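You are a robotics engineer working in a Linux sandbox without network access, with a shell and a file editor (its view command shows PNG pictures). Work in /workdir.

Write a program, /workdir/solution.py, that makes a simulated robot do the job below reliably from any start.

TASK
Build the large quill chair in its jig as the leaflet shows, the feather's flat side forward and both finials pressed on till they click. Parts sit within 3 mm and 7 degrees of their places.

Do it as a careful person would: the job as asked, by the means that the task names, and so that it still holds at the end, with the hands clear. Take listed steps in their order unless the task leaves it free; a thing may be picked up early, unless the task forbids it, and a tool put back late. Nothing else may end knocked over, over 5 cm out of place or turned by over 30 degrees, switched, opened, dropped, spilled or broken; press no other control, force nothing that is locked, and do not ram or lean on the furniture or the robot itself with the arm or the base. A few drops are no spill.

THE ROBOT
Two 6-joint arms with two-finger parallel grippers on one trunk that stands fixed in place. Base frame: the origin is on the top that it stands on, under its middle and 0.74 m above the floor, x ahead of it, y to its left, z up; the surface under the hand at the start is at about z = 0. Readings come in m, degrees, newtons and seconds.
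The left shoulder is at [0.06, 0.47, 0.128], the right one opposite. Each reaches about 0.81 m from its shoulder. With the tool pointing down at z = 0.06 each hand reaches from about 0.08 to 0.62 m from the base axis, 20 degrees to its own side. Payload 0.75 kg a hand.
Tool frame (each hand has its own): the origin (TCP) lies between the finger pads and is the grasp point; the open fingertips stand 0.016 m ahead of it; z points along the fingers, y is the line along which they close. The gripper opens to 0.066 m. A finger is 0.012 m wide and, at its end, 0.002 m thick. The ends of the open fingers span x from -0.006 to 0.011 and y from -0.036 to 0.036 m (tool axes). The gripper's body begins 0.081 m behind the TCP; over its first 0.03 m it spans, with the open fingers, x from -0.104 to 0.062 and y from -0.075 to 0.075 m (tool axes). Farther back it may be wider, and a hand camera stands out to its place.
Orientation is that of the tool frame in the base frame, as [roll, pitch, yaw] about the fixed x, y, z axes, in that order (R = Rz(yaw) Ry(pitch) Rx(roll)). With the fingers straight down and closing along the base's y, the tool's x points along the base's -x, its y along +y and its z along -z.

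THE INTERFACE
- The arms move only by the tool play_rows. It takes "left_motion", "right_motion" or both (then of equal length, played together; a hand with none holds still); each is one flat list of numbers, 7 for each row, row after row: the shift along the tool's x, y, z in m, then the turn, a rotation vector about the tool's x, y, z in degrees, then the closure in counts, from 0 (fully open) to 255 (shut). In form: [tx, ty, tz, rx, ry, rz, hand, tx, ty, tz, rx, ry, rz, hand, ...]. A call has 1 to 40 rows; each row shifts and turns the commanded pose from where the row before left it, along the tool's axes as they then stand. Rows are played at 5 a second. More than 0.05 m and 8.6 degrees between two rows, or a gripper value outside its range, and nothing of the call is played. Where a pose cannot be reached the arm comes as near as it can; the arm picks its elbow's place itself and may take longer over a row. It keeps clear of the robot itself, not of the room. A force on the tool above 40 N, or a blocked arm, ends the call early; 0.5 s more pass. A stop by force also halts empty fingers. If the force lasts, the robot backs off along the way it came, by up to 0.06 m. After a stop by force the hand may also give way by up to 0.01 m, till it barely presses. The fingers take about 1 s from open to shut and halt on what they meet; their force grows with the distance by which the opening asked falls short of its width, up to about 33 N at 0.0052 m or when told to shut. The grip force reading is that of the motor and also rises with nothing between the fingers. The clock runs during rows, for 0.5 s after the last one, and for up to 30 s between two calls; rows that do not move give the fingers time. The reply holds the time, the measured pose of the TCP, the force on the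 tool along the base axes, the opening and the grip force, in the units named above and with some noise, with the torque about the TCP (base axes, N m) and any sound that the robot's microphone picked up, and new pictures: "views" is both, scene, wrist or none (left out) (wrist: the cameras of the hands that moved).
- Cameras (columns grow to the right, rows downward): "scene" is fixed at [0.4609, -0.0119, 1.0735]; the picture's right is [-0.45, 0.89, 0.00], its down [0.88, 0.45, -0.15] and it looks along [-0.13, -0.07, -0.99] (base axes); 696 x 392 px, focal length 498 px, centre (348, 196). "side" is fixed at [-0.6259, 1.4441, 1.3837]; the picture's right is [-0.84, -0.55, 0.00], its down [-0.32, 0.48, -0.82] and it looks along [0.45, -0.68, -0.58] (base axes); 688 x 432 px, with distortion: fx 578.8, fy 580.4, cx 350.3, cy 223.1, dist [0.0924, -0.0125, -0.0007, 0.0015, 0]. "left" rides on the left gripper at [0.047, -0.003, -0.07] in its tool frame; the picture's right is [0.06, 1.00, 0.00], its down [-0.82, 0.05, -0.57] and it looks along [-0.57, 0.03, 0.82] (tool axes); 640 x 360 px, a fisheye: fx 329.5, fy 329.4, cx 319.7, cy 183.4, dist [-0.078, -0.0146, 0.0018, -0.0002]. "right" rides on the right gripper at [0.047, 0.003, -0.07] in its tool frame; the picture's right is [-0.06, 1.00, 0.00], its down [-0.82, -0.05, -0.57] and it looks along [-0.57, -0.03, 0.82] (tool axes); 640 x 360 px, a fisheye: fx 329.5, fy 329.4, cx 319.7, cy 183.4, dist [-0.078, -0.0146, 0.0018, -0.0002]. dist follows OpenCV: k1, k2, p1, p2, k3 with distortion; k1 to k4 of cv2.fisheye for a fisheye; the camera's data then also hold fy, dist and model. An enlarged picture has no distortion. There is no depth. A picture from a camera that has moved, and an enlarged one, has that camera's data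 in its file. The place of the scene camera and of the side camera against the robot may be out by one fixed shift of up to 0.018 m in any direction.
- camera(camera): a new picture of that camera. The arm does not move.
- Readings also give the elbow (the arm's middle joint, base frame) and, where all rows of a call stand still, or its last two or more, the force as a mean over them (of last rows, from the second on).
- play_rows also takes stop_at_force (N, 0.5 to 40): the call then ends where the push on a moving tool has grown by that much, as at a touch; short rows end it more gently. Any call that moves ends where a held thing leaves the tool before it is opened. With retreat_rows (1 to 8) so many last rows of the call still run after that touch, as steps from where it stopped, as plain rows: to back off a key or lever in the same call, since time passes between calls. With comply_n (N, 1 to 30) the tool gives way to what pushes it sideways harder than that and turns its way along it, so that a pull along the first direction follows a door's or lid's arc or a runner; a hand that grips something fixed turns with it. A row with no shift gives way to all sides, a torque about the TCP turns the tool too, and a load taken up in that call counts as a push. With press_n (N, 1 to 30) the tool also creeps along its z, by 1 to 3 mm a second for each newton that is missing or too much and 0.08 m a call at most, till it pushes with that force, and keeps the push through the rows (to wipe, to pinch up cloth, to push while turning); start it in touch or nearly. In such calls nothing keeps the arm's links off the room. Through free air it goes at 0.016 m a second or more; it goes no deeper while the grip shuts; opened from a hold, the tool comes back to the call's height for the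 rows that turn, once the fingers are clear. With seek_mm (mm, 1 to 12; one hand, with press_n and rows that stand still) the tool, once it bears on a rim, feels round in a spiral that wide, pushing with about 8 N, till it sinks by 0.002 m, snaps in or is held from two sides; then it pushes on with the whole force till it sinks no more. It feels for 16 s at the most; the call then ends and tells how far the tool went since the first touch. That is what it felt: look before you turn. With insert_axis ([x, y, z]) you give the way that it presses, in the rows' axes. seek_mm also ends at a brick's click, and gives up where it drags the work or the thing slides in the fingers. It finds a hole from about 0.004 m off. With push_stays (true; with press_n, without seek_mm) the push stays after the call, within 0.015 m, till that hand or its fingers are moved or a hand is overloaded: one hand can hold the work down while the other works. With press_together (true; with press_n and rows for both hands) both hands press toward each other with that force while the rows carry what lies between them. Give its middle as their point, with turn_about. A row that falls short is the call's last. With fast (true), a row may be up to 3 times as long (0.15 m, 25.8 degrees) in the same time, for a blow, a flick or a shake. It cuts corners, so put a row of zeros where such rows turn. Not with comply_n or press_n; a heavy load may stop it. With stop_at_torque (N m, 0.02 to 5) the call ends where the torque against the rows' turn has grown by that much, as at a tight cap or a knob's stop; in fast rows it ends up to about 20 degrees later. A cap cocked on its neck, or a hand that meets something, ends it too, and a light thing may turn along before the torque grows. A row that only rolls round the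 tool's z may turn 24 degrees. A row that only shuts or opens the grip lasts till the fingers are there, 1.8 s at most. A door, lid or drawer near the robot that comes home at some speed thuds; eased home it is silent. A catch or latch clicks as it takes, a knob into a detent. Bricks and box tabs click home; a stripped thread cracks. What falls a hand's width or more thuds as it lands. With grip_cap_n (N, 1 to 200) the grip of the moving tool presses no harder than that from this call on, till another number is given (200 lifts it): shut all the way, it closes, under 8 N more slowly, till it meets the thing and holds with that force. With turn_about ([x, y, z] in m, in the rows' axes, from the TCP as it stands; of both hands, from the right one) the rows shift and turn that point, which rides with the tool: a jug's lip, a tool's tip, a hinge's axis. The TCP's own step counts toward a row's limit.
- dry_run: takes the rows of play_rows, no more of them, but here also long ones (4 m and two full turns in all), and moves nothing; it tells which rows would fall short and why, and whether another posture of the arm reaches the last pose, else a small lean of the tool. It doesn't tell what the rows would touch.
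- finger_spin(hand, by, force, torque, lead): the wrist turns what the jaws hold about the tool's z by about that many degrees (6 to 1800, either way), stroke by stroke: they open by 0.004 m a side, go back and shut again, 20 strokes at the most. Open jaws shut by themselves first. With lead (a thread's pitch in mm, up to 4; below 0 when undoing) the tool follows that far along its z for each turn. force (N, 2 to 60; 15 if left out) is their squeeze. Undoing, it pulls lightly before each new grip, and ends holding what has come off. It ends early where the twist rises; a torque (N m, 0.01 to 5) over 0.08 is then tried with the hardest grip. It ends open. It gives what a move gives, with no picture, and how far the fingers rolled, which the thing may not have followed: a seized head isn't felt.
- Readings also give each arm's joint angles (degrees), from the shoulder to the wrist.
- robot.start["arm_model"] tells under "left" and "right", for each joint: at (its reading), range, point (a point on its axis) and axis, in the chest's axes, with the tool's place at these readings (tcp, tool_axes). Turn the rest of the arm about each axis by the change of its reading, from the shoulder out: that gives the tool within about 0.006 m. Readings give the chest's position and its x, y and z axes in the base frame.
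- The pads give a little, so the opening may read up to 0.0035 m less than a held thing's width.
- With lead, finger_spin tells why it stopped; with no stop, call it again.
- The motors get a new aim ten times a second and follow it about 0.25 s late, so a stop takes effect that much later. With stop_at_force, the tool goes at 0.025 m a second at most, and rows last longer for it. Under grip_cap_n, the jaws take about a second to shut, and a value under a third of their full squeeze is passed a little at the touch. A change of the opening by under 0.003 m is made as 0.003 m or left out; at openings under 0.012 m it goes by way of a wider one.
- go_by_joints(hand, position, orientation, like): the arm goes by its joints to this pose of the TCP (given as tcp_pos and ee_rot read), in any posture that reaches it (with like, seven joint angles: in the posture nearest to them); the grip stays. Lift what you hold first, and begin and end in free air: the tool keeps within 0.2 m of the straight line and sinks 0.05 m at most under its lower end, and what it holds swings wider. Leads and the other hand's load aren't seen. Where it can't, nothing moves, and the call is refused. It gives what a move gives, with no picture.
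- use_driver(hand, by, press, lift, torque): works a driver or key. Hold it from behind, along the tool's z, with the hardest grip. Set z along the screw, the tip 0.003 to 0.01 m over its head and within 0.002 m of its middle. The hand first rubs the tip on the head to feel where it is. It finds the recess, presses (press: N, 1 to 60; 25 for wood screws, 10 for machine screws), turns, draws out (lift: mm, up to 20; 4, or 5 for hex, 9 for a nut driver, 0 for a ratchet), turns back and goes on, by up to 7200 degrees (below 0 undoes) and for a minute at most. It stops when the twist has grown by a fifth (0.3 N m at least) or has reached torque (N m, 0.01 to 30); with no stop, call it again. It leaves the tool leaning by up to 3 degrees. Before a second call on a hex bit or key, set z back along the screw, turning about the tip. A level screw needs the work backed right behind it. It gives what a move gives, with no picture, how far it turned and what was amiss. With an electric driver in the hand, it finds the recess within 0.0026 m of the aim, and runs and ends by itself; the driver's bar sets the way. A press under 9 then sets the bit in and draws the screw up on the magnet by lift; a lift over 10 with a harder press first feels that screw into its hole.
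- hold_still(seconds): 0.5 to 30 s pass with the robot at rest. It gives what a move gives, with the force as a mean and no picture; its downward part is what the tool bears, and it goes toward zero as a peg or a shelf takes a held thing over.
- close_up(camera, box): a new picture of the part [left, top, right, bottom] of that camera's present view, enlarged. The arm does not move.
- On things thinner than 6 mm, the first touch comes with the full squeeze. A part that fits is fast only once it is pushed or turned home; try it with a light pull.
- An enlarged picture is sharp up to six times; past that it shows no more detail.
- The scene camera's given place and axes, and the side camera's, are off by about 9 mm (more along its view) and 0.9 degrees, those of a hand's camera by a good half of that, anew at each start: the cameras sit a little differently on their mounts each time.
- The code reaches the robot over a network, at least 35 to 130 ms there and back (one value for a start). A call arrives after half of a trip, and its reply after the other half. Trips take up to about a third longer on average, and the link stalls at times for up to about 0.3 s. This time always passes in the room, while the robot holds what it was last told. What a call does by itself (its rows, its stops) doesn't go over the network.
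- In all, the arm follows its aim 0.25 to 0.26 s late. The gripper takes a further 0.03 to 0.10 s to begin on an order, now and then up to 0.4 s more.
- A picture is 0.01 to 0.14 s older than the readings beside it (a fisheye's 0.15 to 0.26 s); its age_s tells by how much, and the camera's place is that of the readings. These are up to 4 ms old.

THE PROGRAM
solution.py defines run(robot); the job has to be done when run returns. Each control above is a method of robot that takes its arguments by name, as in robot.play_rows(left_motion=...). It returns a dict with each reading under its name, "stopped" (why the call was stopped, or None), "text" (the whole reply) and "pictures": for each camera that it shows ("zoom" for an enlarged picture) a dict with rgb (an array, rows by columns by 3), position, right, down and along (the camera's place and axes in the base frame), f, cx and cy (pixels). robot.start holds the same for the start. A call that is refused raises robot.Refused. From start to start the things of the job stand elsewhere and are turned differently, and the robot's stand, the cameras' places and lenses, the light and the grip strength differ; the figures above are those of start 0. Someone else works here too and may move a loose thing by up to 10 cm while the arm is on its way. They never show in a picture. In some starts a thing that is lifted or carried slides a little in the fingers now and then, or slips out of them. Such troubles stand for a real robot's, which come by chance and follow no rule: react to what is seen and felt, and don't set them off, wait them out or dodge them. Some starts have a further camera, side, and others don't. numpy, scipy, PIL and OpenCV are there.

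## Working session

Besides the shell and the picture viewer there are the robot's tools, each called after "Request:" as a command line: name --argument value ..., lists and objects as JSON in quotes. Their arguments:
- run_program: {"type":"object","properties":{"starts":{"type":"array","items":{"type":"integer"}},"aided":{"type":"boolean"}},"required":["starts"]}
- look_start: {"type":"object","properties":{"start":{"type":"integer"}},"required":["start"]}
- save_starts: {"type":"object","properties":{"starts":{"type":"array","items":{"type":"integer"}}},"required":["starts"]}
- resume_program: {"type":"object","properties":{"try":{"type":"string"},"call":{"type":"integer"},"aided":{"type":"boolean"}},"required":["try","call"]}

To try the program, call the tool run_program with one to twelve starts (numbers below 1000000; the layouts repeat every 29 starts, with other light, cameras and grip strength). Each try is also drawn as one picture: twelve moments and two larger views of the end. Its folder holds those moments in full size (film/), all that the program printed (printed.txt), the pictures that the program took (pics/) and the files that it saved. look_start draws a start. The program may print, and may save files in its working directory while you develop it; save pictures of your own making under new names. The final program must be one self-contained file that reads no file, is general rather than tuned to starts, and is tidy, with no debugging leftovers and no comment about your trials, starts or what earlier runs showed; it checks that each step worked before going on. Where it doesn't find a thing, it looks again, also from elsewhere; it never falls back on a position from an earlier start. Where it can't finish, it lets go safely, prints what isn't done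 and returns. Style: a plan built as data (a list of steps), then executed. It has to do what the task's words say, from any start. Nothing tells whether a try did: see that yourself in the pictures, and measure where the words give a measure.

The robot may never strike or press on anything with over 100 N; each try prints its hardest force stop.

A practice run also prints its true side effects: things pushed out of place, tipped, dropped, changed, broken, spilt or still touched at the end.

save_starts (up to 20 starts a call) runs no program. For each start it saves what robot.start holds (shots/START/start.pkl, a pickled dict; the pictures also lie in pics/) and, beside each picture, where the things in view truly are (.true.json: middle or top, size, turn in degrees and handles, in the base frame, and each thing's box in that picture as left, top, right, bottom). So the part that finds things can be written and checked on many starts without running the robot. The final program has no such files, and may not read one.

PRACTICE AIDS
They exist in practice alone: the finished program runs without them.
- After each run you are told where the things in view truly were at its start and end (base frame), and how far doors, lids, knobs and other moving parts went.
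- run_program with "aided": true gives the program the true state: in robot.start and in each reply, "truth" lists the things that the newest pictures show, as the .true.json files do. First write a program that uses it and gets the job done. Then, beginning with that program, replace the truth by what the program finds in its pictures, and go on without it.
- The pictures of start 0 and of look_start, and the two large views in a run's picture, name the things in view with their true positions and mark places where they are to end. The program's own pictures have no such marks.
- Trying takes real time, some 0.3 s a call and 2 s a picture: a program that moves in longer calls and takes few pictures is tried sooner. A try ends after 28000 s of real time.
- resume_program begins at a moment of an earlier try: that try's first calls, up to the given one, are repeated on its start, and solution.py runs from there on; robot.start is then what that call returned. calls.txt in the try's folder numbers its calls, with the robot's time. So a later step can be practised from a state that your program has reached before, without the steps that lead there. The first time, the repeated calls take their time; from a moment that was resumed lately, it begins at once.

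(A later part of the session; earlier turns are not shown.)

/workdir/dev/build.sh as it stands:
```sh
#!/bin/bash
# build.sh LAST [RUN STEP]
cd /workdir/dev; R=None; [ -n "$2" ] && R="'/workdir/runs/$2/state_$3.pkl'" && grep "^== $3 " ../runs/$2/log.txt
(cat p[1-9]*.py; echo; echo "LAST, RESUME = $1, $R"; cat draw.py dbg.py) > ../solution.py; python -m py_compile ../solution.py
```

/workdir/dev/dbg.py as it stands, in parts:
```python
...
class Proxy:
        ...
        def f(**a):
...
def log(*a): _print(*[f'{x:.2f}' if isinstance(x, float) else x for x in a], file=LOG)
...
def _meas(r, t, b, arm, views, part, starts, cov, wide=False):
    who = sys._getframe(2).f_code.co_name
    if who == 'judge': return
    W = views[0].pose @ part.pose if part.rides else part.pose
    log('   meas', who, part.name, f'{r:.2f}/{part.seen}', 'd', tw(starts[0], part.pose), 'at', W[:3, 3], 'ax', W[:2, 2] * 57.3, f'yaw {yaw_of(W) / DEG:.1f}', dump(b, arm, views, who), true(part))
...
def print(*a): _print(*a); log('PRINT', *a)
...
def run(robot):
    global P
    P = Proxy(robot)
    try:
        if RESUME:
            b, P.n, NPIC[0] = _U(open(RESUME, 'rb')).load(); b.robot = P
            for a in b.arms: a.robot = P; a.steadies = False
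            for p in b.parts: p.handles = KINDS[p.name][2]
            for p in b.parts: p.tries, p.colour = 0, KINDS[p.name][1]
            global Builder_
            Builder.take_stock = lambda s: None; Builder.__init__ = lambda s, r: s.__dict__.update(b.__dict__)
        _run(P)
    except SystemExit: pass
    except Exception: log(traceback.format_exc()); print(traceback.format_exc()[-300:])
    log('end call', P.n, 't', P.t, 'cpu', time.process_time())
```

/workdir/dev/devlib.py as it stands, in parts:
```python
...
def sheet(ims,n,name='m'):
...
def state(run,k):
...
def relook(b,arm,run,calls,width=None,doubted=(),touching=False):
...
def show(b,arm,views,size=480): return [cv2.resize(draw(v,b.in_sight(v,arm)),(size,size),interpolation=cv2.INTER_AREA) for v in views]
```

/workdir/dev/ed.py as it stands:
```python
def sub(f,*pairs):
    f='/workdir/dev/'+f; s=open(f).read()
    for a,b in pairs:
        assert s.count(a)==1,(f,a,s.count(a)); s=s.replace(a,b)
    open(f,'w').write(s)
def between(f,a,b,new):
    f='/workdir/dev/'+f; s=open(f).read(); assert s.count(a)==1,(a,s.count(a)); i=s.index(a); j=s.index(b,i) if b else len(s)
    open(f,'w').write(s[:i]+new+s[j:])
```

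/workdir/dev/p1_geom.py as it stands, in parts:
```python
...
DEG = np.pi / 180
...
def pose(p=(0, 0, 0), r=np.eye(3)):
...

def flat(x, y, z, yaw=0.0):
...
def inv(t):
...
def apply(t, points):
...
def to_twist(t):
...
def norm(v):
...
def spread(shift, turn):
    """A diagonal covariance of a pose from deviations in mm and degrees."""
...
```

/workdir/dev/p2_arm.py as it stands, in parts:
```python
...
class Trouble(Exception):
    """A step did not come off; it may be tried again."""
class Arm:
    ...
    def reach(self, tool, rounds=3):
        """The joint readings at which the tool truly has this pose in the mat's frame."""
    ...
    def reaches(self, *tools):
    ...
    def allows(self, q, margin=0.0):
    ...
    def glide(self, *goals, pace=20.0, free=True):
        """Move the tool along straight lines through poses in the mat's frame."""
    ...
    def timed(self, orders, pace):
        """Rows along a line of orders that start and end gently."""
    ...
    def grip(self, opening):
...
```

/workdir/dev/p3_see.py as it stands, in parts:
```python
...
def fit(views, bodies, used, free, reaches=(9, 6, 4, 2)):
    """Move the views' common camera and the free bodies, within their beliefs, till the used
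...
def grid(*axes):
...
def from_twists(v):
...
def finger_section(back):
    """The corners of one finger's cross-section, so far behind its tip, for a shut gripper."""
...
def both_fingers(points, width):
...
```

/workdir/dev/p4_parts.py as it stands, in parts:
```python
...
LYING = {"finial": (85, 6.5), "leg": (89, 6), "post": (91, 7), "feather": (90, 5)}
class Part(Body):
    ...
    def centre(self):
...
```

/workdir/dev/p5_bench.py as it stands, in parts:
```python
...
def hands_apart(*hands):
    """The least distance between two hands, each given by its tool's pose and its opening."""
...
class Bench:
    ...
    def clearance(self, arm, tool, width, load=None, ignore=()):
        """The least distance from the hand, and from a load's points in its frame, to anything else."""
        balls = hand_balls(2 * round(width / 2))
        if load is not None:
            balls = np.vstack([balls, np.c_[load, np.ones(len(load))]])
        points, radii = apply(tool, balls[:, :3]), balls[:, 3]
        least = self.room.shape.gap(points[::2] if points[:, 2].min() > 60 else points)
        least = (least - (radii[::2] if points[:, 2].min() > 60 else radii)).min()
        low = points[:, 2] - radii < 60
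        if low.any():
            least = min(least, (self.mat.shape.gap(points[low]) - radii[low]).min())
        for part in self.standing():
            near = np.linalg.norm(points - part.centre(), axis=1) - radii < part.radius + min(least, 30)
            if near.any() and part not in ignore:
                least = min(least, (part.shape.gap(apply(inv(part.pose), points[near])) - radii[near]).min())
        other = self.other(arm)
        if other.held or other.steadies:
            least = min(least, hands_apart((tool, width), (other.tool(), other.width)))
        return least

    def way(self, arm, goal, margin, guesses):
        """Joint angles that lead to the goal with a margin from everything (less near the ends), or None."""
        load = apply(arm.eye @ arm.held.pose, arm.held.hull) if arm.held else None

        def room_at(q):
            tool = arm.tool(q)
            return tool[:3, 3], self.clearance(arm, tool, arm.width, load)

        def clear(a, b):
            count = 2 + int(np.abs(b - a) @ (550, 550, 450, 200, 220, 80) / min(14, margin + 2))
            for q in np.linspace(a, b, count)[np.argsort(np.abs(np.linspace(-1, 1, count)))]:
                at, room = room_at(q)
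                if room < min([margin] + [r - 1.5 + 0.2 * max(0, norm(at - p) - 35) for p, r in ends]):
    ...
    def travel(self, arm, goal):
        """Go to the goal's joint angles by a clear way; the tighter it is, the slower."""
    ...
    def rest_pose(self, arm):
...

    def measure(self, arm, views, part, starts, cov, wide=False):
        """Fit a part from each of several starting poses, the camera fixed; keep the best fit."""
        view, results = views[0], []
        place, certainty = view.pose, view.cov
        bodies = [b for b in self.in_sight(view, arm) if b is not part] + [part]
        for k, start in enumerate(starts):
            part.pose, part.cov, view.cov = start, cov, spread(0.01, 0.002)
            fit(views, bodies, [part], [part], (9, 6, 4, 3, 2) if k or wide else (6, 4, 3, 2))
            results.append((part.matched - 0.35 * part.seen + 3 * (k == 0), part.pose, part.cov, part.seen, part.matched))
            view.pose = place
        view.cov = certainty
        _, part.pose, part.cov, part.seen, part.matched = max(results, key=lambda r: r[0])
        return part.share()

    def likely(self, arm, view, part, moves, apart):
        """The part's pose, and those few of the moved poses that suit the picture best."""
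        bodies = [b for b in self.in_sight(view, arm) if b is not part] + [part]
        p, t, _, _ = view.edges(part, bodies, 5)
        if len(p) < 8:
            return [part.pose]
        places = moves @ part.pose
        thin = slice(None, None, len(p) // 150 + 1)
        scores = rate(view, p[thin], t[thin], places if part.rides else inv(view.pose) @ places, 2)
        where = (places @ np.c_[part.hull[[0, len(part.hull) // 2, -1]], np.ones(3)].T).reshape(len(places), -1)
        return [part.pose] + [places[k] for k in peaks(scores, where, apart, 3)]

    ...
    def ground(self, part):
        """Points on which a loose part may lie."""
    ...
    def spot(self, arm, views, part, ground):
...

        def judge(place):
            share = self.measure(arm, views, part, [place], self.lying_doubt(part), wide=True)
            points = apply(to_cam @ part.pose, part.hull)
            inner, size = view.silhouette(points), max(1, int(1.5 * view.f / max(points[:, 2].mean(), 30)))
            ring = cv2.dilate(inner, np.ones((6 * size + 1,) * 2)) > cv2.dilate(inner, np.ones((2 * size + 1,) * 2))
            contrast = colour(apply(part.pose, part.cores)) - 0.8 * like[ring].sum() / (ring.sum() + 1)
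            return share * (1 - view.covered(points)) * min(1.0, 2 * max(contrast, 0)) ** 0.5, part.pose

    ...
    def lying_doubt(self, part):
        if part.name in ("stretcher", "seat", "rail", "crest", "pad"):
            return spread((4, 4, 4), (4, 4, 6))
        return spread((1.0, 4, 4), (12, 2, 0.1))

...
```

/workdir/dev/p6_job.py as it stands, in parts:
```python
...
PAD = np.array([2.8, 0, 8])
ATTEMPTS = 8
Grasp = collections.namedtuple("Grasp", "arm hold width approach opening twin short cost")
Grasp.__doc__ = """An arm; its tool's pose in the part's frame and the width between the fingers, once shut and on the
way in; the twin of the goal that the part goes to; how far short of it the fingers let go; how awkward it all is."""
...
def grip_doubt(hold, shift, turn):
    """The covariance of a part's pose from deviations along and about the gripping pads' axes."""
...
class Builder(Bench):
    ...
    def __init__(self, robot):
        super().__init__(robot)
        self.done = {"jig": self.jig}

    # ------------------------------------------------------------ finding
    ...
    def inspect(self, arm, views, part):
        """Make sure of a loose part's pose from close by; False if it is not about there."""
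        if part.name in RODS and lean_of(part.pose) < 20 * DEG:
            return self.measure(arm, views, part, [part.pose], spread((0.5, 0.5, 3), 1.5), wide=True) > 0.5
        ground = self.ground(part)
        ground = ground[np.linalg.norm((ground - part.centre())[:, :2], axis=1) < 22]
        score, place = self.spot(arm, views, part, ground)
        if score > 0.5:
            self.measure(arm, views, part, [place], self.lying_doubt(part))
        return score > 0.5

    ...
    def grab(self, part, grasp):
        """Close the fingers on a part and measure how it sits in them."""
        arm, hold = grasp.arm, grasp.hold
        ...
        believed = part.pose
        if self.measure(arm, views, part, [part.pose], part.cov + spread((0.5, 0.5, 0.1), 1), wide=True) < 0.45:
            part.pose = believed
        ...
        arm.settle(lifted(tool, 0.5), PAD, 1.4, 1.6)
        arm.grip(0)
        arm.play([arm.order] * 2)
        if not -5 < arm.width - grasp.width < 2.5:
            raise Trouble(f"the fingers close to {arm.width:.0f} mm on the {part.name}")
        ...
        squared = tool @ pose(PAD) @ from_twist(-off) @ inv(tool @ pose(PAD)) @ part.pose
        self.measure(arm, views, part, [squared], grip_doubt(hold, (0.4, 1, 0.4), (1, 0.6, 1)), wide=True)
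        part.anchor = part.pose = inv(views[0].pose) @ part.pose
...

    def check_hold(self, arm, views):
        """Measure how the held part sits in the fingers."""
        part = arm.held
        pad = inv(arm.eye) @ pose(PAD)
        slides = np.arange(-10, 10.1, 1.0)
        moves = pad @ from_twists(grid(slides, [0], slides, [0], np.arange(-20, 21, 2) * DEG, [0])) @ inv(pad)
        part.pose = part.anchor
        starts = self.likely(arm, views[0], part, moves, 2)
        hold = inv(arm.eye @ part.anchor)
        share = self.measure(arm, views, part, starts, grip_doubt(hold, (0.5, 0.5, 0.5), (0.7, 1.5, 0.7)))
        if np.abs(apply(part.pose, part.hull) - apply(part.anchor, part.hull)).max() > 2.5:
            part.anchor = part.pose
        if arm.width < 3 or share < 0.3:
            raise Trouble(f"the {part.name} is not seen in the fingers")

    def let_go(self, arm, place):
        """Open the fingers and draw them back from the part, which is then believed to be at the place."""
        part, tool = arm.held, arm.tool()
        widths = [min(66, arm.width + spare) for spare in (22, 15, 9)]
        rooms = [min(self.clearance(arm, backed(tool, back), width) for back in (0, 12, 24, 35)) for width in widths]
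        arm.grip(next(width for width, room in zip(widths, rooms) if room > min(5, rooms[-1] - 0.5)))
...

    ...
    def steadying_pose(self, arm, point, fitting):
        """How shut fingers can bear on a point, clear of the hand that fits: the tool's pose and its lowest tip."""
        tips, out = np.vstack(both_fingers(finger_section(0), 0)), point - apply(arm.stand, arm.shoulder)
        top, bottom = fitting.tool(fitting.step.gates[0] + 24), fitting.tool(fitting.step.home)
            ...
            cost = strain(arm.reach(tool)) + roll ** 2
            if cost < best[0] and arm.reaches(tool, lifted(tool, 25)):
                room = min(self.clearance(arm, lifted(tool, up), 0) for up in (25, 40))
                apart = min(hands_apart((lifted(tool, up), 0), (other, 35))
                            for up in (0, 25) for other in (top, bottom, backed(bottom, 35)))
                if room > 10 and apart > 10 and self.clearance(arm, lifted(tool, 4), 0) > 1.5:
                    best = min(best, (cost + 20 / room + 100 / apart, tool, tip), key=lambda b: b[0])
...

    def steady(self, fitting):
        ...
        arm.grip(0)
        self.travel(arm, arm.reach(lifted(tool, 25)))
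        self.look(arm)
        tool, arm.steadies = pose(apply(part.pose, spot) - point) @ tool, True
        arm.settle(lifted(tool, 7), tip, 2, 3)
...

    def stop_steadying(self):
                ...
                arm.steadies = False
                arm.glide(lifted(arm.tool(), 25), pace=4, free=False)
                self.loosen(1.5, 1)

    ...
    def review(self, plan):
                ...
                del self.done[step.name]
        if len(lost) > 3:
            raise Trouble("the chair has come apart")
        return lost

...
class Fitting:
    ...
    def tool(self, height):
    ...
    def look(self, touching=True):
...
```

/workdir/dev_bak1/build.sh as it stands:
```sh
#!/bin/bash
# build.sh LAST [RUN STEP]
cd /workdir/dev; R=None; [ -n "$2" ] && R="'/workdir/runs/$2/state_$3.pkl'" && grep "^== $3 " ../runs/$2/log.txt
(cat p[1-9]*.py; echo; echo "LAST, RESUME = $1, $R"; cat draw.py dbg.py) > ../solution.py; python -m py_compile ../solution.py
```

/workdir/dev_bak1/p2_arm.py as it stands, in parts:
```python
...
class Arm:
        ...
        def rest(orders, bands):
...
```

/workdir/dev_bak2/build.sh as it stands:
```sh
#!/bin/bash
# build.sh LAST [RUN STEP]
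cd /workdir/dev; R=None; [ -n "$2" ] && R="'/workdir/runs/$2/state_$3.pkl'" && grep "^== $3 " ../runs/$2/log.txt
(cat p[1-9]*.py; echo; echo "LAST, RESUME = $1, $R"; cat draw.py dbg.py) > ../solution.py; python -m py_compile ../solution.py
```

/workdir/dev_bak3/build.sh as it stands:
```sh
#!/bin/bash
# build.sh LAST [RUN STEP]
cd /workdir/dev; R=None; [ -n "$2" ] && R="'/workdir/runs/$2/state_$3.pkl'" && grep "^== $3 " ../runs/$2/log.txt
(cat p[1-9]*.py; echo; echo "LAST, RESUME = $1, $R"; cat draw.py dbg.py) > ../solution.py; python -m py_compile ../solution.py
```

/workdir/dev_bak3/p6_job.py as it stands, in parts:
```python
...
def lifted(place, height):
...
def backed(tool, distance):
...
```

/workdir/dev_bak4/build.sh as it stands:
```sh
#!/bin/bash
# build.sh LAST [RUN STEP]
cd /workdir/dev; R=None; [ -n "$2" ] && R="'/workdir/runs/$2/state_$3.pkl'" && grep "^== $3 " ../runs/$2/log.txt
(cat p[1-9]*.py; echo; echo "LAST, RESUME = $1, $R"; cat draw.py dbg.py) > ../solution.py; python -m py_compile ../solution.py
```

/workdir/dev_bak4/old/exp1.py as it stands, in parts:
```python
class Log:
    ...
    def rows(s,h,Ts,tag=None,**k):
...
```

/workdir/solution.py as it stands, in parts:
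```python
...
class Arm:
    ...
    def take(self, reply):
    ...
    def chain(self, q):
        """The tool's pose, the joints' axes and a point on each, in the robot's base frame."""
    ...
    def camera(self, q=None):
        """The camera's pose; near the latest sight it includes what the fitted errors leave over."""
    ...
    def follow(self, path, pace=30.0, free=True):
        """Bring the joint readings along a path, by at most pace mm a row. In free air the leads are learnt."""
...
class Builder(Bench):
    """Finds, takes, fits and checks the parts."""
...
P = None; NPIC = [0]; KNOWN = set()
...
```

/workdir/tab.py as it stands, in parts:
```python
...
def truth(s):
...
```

```bash
cd /workdir/dev; cat > e.py <<'EOF'
from ed import *
between('p6_job.py', '    def check_hold(self, arm, views):', '    def let_go(self', '''    def check_hold(self, arm, views):
        """Measure how the held part sits in the fingers: it may have slid between the pads, or else rolled."""
        part, pad, fits = arm.held, inv(arm.eye) @ pose(PAD), []
        far, near, rolls = np.arange(-12, 12.1), np.arange(-4, 4.1, 2), np.arange(-4, 5) * min(5 * DEG, 2 / part.radius)
        part.pose = part.anchor
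        for moves, turn in ((grid(far, [0], far, [0], np.arange(-20, 21, 2) * DEG, [0]), (0.7, 1.5, 0.7)),
                            (grid(near, [0], near, rolls, rolls, rolls), 4)):
            starts = self.likely(arm, views[0], part, pad @ from_twists(moves) @ inv(pad), 2)
            share = self.measure(arm, views, part, starts, grip_doubt(inv(arm.eye @ part.anchor), 0.5, turn))
            fits.append((share, part.pose))
            if share > 0.66:
                break
        share, part.pose = max(fits, key=lambda f: f[0])
        if arm.width < 3 or share < 0.4:
            part.pose = part.anchor
            raise Trouble(f"the {part.name} is not seen in the fingers")
        if share > 0.55 and np.abs(apply(part.pose, part.hull) - apply(part.anchor, part.hull)).max() > 2.5:
            part.anchor = part.pose

''')
sub('p5_bench.py',
('''        other = self.other(arm)
        if other.held or other.steadies:
            least = min(least, hands_apart((tool, width), (other.tool(), other.width)))
''', ''),
('''            return tool[:3, 3], self.clearance(arm, tool, arm.width, load)
''', '''            room = self.clearance(arm, tool, arm.width, load)
            if norm((tool - other[0])[:3, 3]) < 550:
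                room = min(room, hands_apart((tool, arm.width), other) - 25)
            return tool[:3, 3], room
'''),
('''arm.held.hull) if arm.held else None
''', '''arm.held.hull) if arm.held else None
        other = self.other(arm).tool(), self.other(arm).width
'''),
('''        def judge(place):
''', '''        def judge(place):
            if part.name in LYING:
                below = ground[np.linalg.norm((ground - apply(place, part.middle))[:, :2], axis=1).argmin(), 2]
                place = lifted(place, below + part.rest[2, 3] - place[2, 3])
'''),
('spread((1.0, 4, 4), (12, 2, 0.1))', 'spread((0.4, 4, 4), (12, 2, 0.1))'))
sub('p6_job.py',
('''                room = min(self.clearance(arm, lifted(tool, up), 0) for up in (25, 40))
                apart = min(hands_apart((lifted(tool, up), 0), (other, 35))
                            for up in (0, 25) for other in (top, bottom, backed(bottom, 35)))
''', '''                way = [backed(lifted(tool, 22), back) for back in (0, 30, 60, 90)]
                room = min(self.clearance(arm, t, 0) for t in way) if arm.reaches(*way) else 0
                apart = min(hands_apart((t, 0), (other, 35)) for t in way for other in (top, backed(bottom, 35)))
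'''),
('''            if cost < best[0] and arm.reaches(tool, lifted(tool, 25)):
''', '''            if cost < best[0] and arm.reaches(tool):
'''),
('if room > 10 and apart > 10 and', 'if room > 10 and apart > 25 and'),
('''        self.travel(arm, arm.reach(lifted(tool, 25)))
        self.look(arm)
''', '''        self.travel(arm, arm.reach(lifted(tool, 22)))
        self.look(arm)
'''),
('''                arm.glide(lifted(arm.tool(), 25), pace=4, free=False)
''', '''                arm.glide(lifted(arm.tool(), 22), pace=4, free=False)
                arm.glide(backed(arm.tool(), 90), pace=10)
'''),
('''        if len(lost) > 3:
''', '''        self.losses += len(lost)
        if self.losses > 2:
'''),
('''        self.done = {"jig": self.jig}
''', '''        self.done, self.losses = {"jig": self.jig}, 0
'''))
sub('dbg.py', ("            global Builder_\n", "            b.losses = 0\n"))
EOF
python e.py; cat > t8.py <<'EOF'
exec(open('devlib.py').read())
run='044_start29009'; b=state(run,13); arm=b.arms[1]; part=b.parts[-1]
part.pose=flat(14.3,-381.9,16.4,np.arctan2(28.1,49.5))@pose(r=part.rest[:3,:3])
views=relook(b,arm,run,[515,516],13.3,[part],True); print(b.measure(arm,views,part,[part.pose],spread(1,2),True))
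a0=part.anchor=part.pose=inv(views[0].pose)@part.pose; part.rides=True; arm.held=part; ims=[]
for c in (527,533,538):
    views=relook(b,arm,run,[c-1,c],13.3); t=time.time(); b.check_hold(arm,views); print(part.share(),to_twist(inv(a0)@part.pose)*[1,1,1,57.3,57.3,57.3],time.time()-t); ims+=show(b,arm,views)[1:]
run='044_start58013'; b=state(run,12); arm=b.arms[1]; part=b.parts[-2]
os.system(f'grep -B2 "v85" ../runs/{run}/log.txt')
part.pose=flat(-112,-181,16.5)@pose(r=part.rest[:3,:3])
c=int(os.popen(f'grep -B1 "v85" ../runs/{run}/log.txt').read().split('#')[1].split()[0])
views=relook(b,arm,run,[c-1,c],66,[part]); print(b.inspect(arm,views,part),part.share(),part.pose[:3,3]); ims+=show(b,arm,views)[1:]
sheet(ims,4)
for run in ('044_start116026','044_start58013','044_start87015','044_start29009'):
    b=state(run,13); arm=b.arms[0]; goal=b.rest_pose(arm); arm.q=arm.reach(backed(arm.tool(),90)); print(arm.allows(arm.q),hands_apart((arm.tool(),0),(b.arms[1].tool(),35)))
    way=b.way(arm,goal,16,0); rows=arm.timed([arm.q]+way,30)
    print([round(b.clearance(arm,arm.tool(q),0)) for q in rows[:9]],[round(hands_apart((arm.tool(q),0),(b.arms[1].tool(),35))) for q in rows[:9]])
    b=state(run,13); arm=b.arms[0]; rows=arm.timed([arm.q,arm.q-np.array([0,12,0,0,-12,0])*DEG,goal],30); print('  old',[round(hands_apart((arm.tool(q),0),(b.arms[1].tool(),35))) for q in rows[:9]])
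EOF
python t8.py
```

```text
    grip 66 width 66.00
  look#470 r ok  918/1034 d [0.4 0.3 0.1] 
   meas inspect finial 0.63/209 d [ 0.8  0.2  0.  -0.5 -0.1  0. ] at [-110.5 -180.8   12.9] ax [56.4 -5.2] yaw -2.4 v85 
reg True
0.8987188914393257
reg True
0.9439684057483975 [  1.9    3.8   -2.31  18.09  -1.34 -14.94] 0.3751945495605469
reg True
0.9305823040472642 [  2.12   3.69  -2.31  17.86  -2.05 -14.88] 0.23766231536865234
reg True
0.9444172235723916 [  2.03   3.66  -2.26  17.73  -2.05 -14.89] 0.24852442741394043
reg True
True 0.5882379259812746 [-111.77 -181.83   16.45]
True 112.76086644998801
[152, 157, 82, 79, 180, 187, 195, 202, 209] [109, 101, 90, 87, 86, 86, 91, 104, 123]
  old [48, 45, 39, 27, 27, 43, 53, 64, 72]
True 95.10931063557156
[158, 174, 197, 218, 235, 238, 240, 243, 247] [94, 93, 93, 92, 95, 73, 61, 65, 79]
  old [32, 21, 16, 16, 20, 9, 9, 19, 40]
True 118.14610022146373
[150, 155, 79, 75, 83, 183, 190, 197, 204] [113, 102, 88, 80, 75, 77, 79, 88, 105]
  old [56, 48, 42, 31, 23, 30, 37, 40, 52]
True 107.94898485042157
[151, 156, 85, 81, 175, 182, 189, 196, 200] [100, 86, 69, 58, 56, 55, 57, 69, 90]
  old [41, 33, 30, 27, 24, 26, 20, 30, 42]
```

View /workdir/pics/m.png

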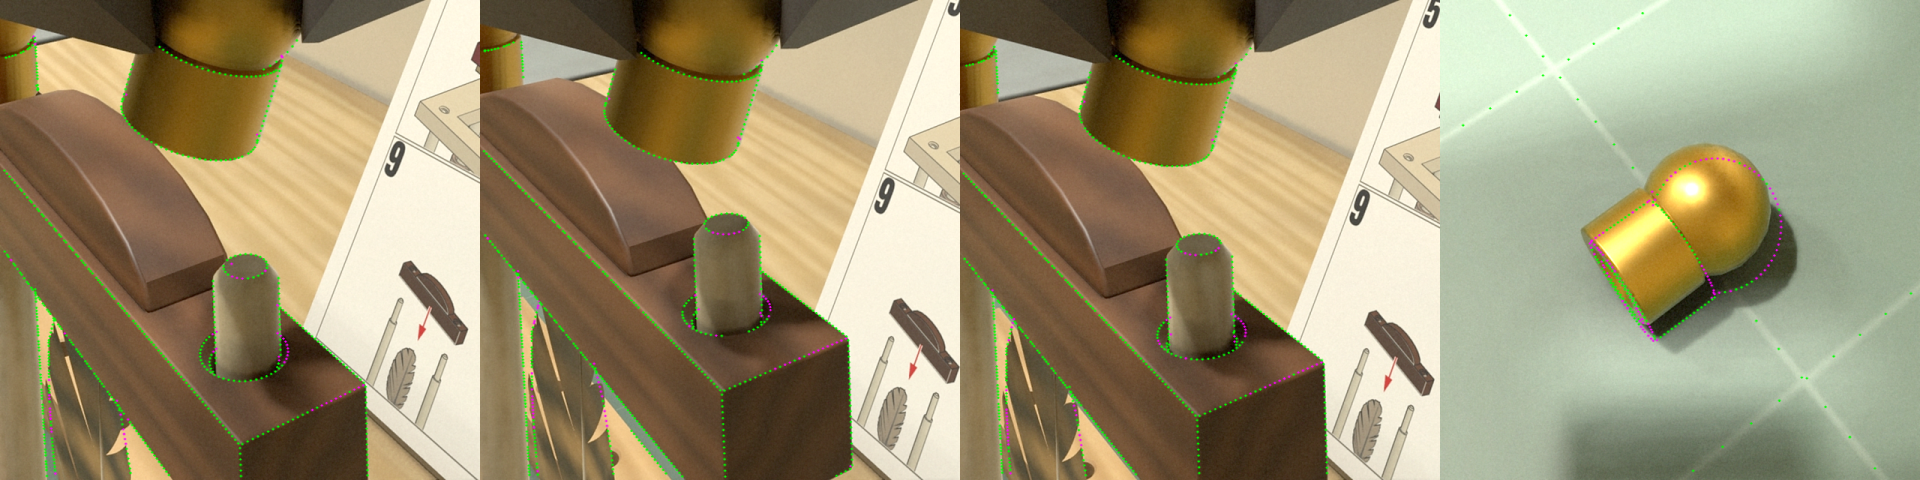

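```bash
cd /workdir/runs; for r in 044_start116026 044_start58013 044_start87015 044_start29009 043_start1022; do c=$(grep -m1 "^== 13" $r/log.txt | awk '{print $(NF-4)}'); echo $r $(sed -n "$c,$((c+3))p" $r/calls.txt | tr '\n' '|'); done; ls 044_start116026/film; grep -rn "dry_run" /workdir/dev/old /workdir/*.py /workdir/dev_bak*/ 2>/dev/null | head -5; grep -l dry_run */calls.txt
```

```text
044_start116026 517 1087.8 s close_up|518 1095.8 s play_rows|519 1100.6 s play_rows|520 1102.3 s play_rows|
044_start58013 526 1029.8 s close_up|527 1036.5 s play_rows|528 1041.3 s play_rows|529 1042.8 s play_rows|
044_start87015 453 898.4 s close_up|454 906.6 s play_rows|455 911.4 s play_rows|456 913.0 s play_rows|
044_start29009 500 986.4 s close_up|501 993.6 s play_rows|502 999.0 s play_rows|503 1000.6 s play_rows|
043_start1022 431 895.3 s close_up|432 902.3 s play_rows|433 907.6 s play_rows|434 909.2 s play_rows|
00_0s.png
01_56s.png
02_145s.png
03_214s.png
04_340s.png
05_526s.png
06_805s.png
07_1060s.png
08_1304s.png
09_1528s.png
10_1885s.png
11_2307s.png
007_start0/calls.txt
```

```bash
cd /workdir/dev; ./build.sh 99 044_start116026 13; cat >> ../solution.py <<'EOF'

def _run(robot):
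    b = Builder(robot); arm, other = b.arms; goal = b.rest_pose(arm); chunks = []
    play = arm.play; arm.play = lambda orders: chunks.extend(orders)
    arm.follow([arm.q - np.array([0, 12, 0, 0, -12, 0]) * DEG, goal, goal], 30, False); del arm.play
    tools = [arm.chain(q)[0] for q in [arm.order] + chunks]
    steps = [to_twist(inv(a) @ c) for a, c in zip(tools, tools[1:])]
    rows = [[float(v) for v in (*s[:3] / 1000, *s[3:] / DEG, 255)] for s in steps]
    log(len(rows), robot.dry_run(left_motion=sum(rows[:40], []))['text'])
    for i in range(0, 14, 2):
        arm.play(chunks[i:i + 2]); other.take(arm.reply)
        log(i, 'q-order', (arm.q - arm.order) / DEG, arm.tool()[:3, 3], 'right', other.tool()[:3, 3], 'apart', hands_apart((arm.tool(), 0), (other.tool(), 35)), arm.reply['text'][:200].replace('\n', ' '))
        for cam in ('scene', 'side', 'left'):
            try: r = robot.camera(camera=cam); cv2.imwrite(f'p{i:02d}_{cam}.png', np.asarray(r['pictures'][cam]['rgb'])[..., ::-1])
            except robot.Refused: pass
        T = P.truth['things'] if isinstance(P.truth, dict) else P.truth or []
        log('    ', [(t['name'][:12], t['centre']) for t in T if 'crest' in t['name']])
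EOF
```

```text
== 13 second finial call 517 t 1088 cpu 173
```

Request:
resume_program --try "044_start116026" --call 517 --aided true

```text
start 116026: the program ran to its end; ended at 1099 s after 29 calls; force stops 0; side effects: qc pad is still touched; picture: runs/045_start116026/film.png
truly, at the start (base frame, m): swan quill leg middle [0.455, 0.17, 0.054], turned -90.0 degrees; swan quill leg middle [0.455, 0.122, 0.054], turned -90.0 degrees; swan quill leg middle [0.455, 0.074, 0.054], turned -90.0 degrees; swan quill leg middle [0.455, 0.026, 0.054], turned -90.0 degrees; quill stretcher frame middle [0.35, 0.035, 0.023], turned -90.0 degrees; maple seat frame middle [0.479, 0.26, 0.015], turned 80.0 degrees; long quill post middle [0.465, -0.286, 0.08], turned -90.0 degrees; long quill post middle [0.465, -0.398, 0.08], turned -90.0 degrees; maple back rail middle [0.38, -0.3, 0.023], turned -90.0 degrees; feather splat middle [0.465, -0.339, 0.055], turned -90.0 degrees; arched crest rail middle [0.506, -0.152, 0.02], turned -94.0 degrees; drop-in seat pad middle [0.234, -0.358, 0.019], turned 104.0 degrees; brass finial middle [0.402, -0.392, 0.017], turned -175.0 degrees; brass finial middle [0.353, -0.435, 0.017], turned -54.0 degrees; weighted chair jig middle [0.325, -0.13, 0.023], turned -90.0 degrees; chair job board middle [0.36, -0.13, 0.014], turned -90.0 degrees
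truly, at the end (base frame, m): swan quill leg middle [0.352, -0.162, 0.062], turned -29.0 degrees; swan quill leg middle [0.352, -0.098, 0.062], turned -105.0 degrees; swan quill leg middle [0.298, -0.098, 0.062], turned -105.0 degrees; quill stretcher frame middle [0.325, -0.13, 0.058], turned -90.0 degrees; maple seat frame middle [0.33, -0.13, 0.101], turned -91.0 degrees; long quill post middle [0.452, -0.009, 0.018], turned -60.0 degrees; long quill post middle [0.482, -0.075, 0.018], turned -60.0 degrees; maple back rail middle [0.439, -0.059, 0.018], turned -65.0 degrees; feather splat middle [0.483, -0.027, 0.014], turned -37.0 degrees; arched crest rail middle [0.519, -0.011, 0.018], turned 120.0 degrees; drop-in seat pad middle [0.449, 0.152, 0.256], turned -137.0 degrees; brass finial middle [0.402, -0.392, 0.017], turned -175.0 degrees; brass finial middle [0.511, 0.026, 0.017], turned -59.0 degrees; weighted chair jig middle [0.325, -0.13, 0.023], turned -90.0 degrees; chair job board middle [0.36, -0.13, 0.014], turned -90.0 degrees; chair leaflet middle [0.639, -0.13, 0.133], turned -90.0 degrees
```

```bash
cd /workdir/runs/045_start116026; cut -c1-330 log.txt; ls *.png; python -c "
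import cv2,numpy as np,glob
L=[cv2.resize(cv2.imread(f'p{i:02d}_left.png'),(480,270)) for i in (0,2,4,6,8,10)]
S=[cv2.resize(cv2.imread(f'p{i:02d}_scene.png')[110:290,200:520],(480,270)) for i in (0,2,4,6,8,10)]
cv2.imwrite('/workdir/pics/m.png',np.vstack([np.hstack(L[:3]),np.hstack(S[:3]),np.hstack(L[3:]),np.hstack(S[3:])]))"
```

```text
31 every row is in reach
0 q-order [ 0.   2.1  0.2 -0.5 -0.3  0.1] [-58.9  10.3 169.9] right [ -2.7  -4.1 257.4] apart 45.65 t: 1089.0 left_tcp_pos: [0.3031, -0.1199, 0.1722] left_ee_rot: [118.4, 25.3, 69.1] left_wrist_force: [4.2, -16.0, -3.3] left_moment: [-0.11, 0.14, -0.2] left_width: 0.0 left_grip_force: 21.6 left_join
     [('arched crest', [0.366, -0.13, 0.22])]
2 q-order [ 0.1  2.1  0.4 -0.4 -0.3 -0.1] [-50.7  31.9 223.4] right [ -2.7  -4.1 257.5] apart 30.11 t: 1090.6 left_tcp_pos: [0.3115, -0.0979, 0.2256] left_ee_rot: [115.3, 27.7, 72.5] left_wrist_force: [2.2, -14.3, -3.3] left_moment: [-0.03, -0.05, -0.17] left_width: 0.0 left_grip_force: 21.4 left_jo
     [('arched crest', [0.368, -0.124, 0.228])]
4 q-order [ 0.1  2.3  0.1 -0.8 -0.5  0.5] [-39.7  59.4 268.7] right [ -2.8  -4.2 257.6] apart 37.75 t: 1092.2 left_tcp_pos: [0.3227, -0.0701, 0.2708] left_ee_rot: [113.7, 29.9, 76.7] left_wrist_force: [1.9, -11.4, -3.3] left_moment: [-0.07, -0.09, -0.23] left_width: 0.0 left_grip_force: 21.5 left_jo
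     [('arched crest', [0.382, -0.092, 0.273])]
   !! None thud
6 q-order [ 0.2  2.  -0.1 -0.4 -0.4  0.3] [ -0.2 106.  276.6] right [ -2.8  -4.2 257.8] apart 61.46 t: 1093.8 left_tcp_pos: [0.3621, -0.0232, 0.2783] left_ee_rot: [117.3, 30.2, 86.2] left_wrist_force: [5.8, -15.3, 1.4] left_moment: [-0.09, -0.09, -0.2] left_width: 0.0 left_grip_force: 21.9 left_join
     [('arched crest', [0.519, -0.011, 0.018])]
8 q-order [ 0.2  2.  -0.3 -0.3 -0.2  0.1] [ 31.5 155.9 280. ] right [ -2.9  -4.3 258.1] apart 81.05 t: 1095.3 left_tcp_pos: [0.3936, 0.0268, 0.2813] left_ee_rot: [121.9, 30.0, 96.2] left_wrist_force: [5.9, -15.2, 1.9] left_moment: [-0.07, -0.16, -0.18] left_width: 0.0 left_grip_force: 22.0 left_join
     [('arched crest', [0.519, -0.011, 0.018])]
10 q-order [ 0.1  1.7  0.1  0.  -0.3  0.3] [ 55.6 211.1 281.6] right [ -2.9  -4.4 258.2] apart 123.27 t: 1097.0 left_tcp_pos: [0.4175, 0.0822, 0.2825] left_ee_rot: [126.5, 28.6, 105.8] left_wrist_force: [6.3, -13.7, 2.1] left_moment: [-0.08, -0.16, -0.18] left_width: 0.0 left_grip_force: 22.7 left_joi
     [('arched crest', [0.519, -0.011, 0.018])]
12 q-order [ 0.1  1.7  0.   0.  -0.4  0.2] [ 72.1 267.6 281.2] right [ -3.   -4.4 258.3] apart 176.32 t: 1098.5 left_tcp_pos: [0.4338, 0.1387, 0.2818] left_ee_rot: [131.9, 27.1, 115.9] left_wrist_force: [7.8, -11.1, 2.4] left_moment: [-0.07, -0.17, -0.2] left_width: 0.0 left_grip_force: 21.9 left_join
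     [('arched crest', [0.519, -0.011, 0.018])]
end call 546 t 1098.50 cpu 1.52
film.png
p00_left.png
p00_scene.png
p00_side.png
p02_left.png
p02_scene.png
p02_side.png
p04_left.png
p04_scene.png
p04_side.png
p06_left.png
p06_scene.png
p06_side.png
p08_left.png
p08_scene.png
p08_side.png
p10_left.png
p10_scene.png
p10_side.png
p12_left.png
p12_scene.png
p12_side.png
```

View /workdir/pics/m.png

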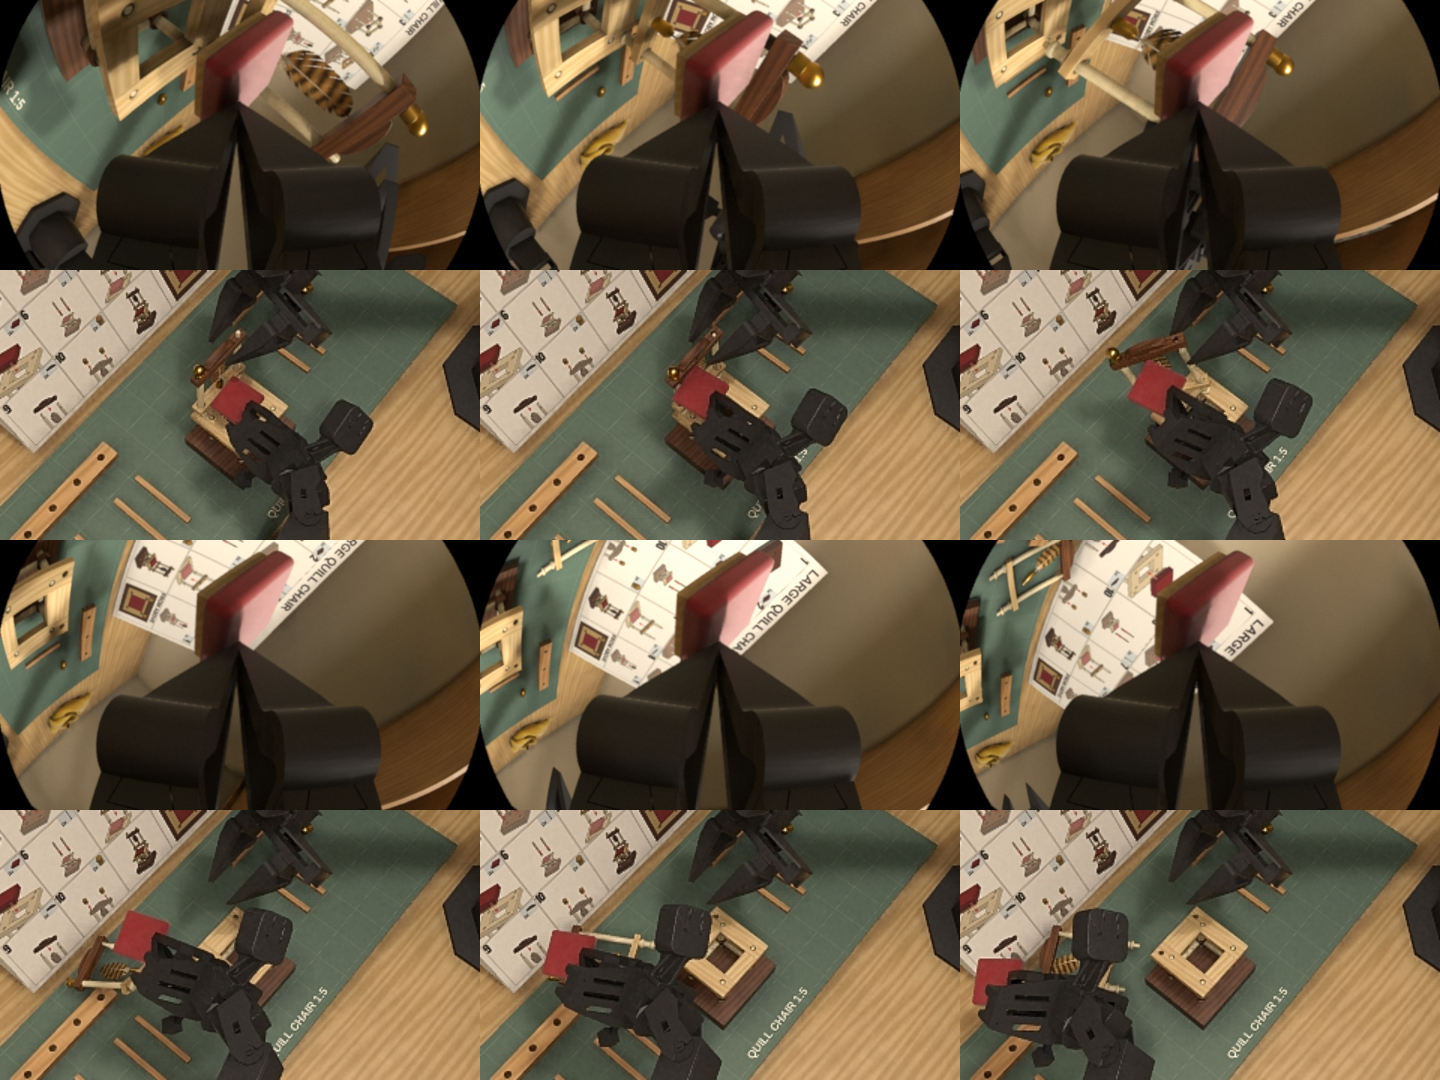

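```bash
cd /workdir/dev; cat > e.py <<'EOF'
from ed import *
sub('p6_job.py',
('ATTEMPTS = 8\n', 'ATTEMPTS = 8\nAJAR = 14  # The opening of fingers that only push; shut ones could pinch what they push.\n'),
('"""How shut fingers can bear', '"""How the fingers can bear'),
('both_fingers(finger_section(0), 0))', 'both_fingers(finger_section(0), AJAR))'),
('self.clearance(arm, t, 0) for t in way', 'self.clearance(arm, t, AJAR) for t in way'),
('hands_apart((t, 0), (other, 35))', 'hands_apart((t, AJAR), (other, 35))'),
('self.clearance(arm, lifted(tool, 4), 0)', 'self.clearance(arm, lifted(tool, 4), AJAR)'),
('''        arm.grip(0)
        self.travel(arm, arm.reach(lifted(tool, 22)))
''', '''        arm.grip(AJAR)
        self.travel(arm, arm.reach(lifted(tool, 22)))
'''),
('''            return self.measure(arm, views, part, [part.pose], spread((0.5, 0.5, 3), 1.5), wide=True) > 0.5
''', '''            return self.measure(arm, views, part, [part.pose], spread((0.5, 0.5, 3), 1.5), 9) > 0.5
'''),
('''            self.measure(arm, views, part, [place], self.lying_doubt(part))
''', '''            self.refine(arm, views, part, place, self.lying_doubt(part))
'''),
('''self.measure(arm, views, part, [part.pose], part.cov + spread((0.5, 0.5, 0.1), 1), wide=True) < 0.45:''',
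 '''self.refine(arm, views, part, part.pose, part.cov + spread((0.5, 0.5, 0.1), 1)) < 0.45:'''),
('''(1, 0.6, 1)), wide=True)''', '''(1, 0.6, 1)), 9)'''))
sub('p5_bench.py',
('''starts, cov, wide=False):
        """Fit a part from each of several starting poses, the camera fixed; keep the best fit."""''',
'''starts, cov, reach=6):
        """Fit a part from each of several starting poses, the camera fixed, and keep the best fit. Edges are sought
        within the reach (pixels) of the first pose and a little farther from the others."""'''),
('(9, 6, 4, 3, 2) if k or wide else (6, 4, 3, 2))', '[r for r in (9, 6, 4, 3, 2) if r <= reach + 3 * (k > 0)])'),
('self.lying_doubt(part), wide=True)', 'self.lying_doubt(part), 9)'),
('''    def likely(self''', '''    def refine(self, arm, views, part, start, cov):
        """Measure a resting part from a starting pose; a poor fit may cling to a shadow, so others are tried."""
        share = self.measure(arm, views, part, [start], cov, 9)
        if share < 0.72:
            middle, steps = pose(part.centre()), np.arange(-4, 4.1, 0.5)
            moves = middle @ from_twists(grid(steps, steps, [0], [0], [0], 0.7 * steps / part.radius)) @ inv(middle)
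            share = self.measure(arm, views, part, self.likely(arm, views[-1], part, moves, 1), cov, 3)
        return share

    def likely(self'''))
sub('dbg.py', ('starts, cov, wide=False):', 'starts, cov, reach=6):'), ("if who == 'judge': return", "if who == 'judge': return\n    if who == 'refine': who = sys._getframe(3).f_code.co_name"))
EOF
python e.py; python t8.py 2>&1 | sed -n 12,14p; ./build.sh 99 044_start116026 12
```

```text
UnboundLocalError: cannot access local variable 'h' where it is not associated with a value
== 12 first finial call 481 t 995 cpu 165
```

```bash
cd /workdir/dev; sed -i 's/spread(1,2),True/spread(1,2),9/' t8.py; python t8.py 2>&1 | sed -n 12,14p
```

```text
reg True
True 0.8742291872641732 [-111.67 -179.99   16.45]
True 112.76086644998801
```

Request:
resume_program --try "044_start116026" --call 481

```text
start 116026: the program ran to its end; ended at 1334 s after 150 calls; force stops 0; side effects: none; picture: runs/046_start116026/film.png
truly, at the start (base frame, m): swan quill leg middle [0.455, 0.17, 0.054], turned -90.0 degrees; swan quill leg middle [0.455, 0.122, 0.054], turned -90.0 degrees; swan quill leg middle [0.455, 0.074, 0.054], turned -90.0 degrees; swan quill leg middle [0.455, 0.026, 0.054], turned -90.0 degrees; quill stretcher frame middle [0.35, 0.035, 0.023], turned -90.0 degrees; maple seat frame middle [0.479, 0.26, 0.015], turned 80.0 degrees; long quill post middle [0.465, -0.286, 0.08], turned -90.0 degrees; long quill post middle [0.465, -0.398, 0.08], turned -90.0 degrees; maple back rail middle [0.38, -0.3, 0.023], turned -90.0 degrees; feather splat middle [0.465, -0.339, 0.055], turned -90.0 degrees; arched crest rail middle [0.506, -0.152, 0.02], turned -94.0 degrees; drop-in seat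 pad middle [0.234, -0.358, 0.019], turned 104.0 degrees; brass finial middle [0.402, -0.392, 0.017], turned -175.0 degrees; brass finial middle [0.353, -0.435, 0.017], turned -54.0 degrees; weighted chair jig middle [0.325, -0.13, 0.023], turned -90.0 degrees; chair job board middle [0.36, -0.13, 0.014], turned -90.0 degrees
truly, at the end (base frame, m): swan quill leg middle [0.351, -0.162, 0.061], turned -29.0 degrees; swan quill leg middle [0.297, -0.162, 0.061], turned -106.0 degrees; swan quill leg middle [0.352, -0.098, 0.061], turned -105.0 degrees; swan quill leg middle [0.298, -0.098, 0.061], turned -105.0 degrees; quill stretcher frame middle [0.325, -0.13, 0.057], turned -90.0 degrees; maple seat frame middle [0.33, -0.13, 0.101], turned -91.0 degrees; long quill post middle [0.367, -0.094, 0.163], turned -41.0 degrees; long quill post middle [0.366, -0.166, 0.163], turned -67.0 degrees; maple back rail middle [0.366, -0.13, 0.129], turned -91.0 degrees; feather splat middle [0.366, -0.127, 0.166], turned -90.0 degrees; arched crest rail middle [0.367, -0.13, 0.22], turned 90.0 degrees; drop-in seat pad middle [0.325, -0.13, 0.109], turned 179.0 degrees; brass finial middle [0.366, -0.166, 0.232], turned -146.0 degrees; brass finial middle [0.367, -0.094, 0.232], turned -116.0 degrees; teal t-shirt middle [0.304, 0.395, 0.034], its own corners (two of the hem, then the upper outer ends) [[0.373, 0.395, 0.002], [0.316, 0.395, 0.001], [0.275, 0.489, 0.001], [0.363, 0.313, 0.005]], the middle of its top edge [0.213, 0.4, 0.002], 21% lying open; yellow duster middle [0.384, -0.645, 0.016], its own corners [[0.398, -0.673, 0.001], [0.309, -0.639, 0.001], [0.391, -0.696, 0.021], [0.52, -0.68, 0.001]], 28% lying open
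first finial: there is no way to hold the chair down
The chair is built.
```

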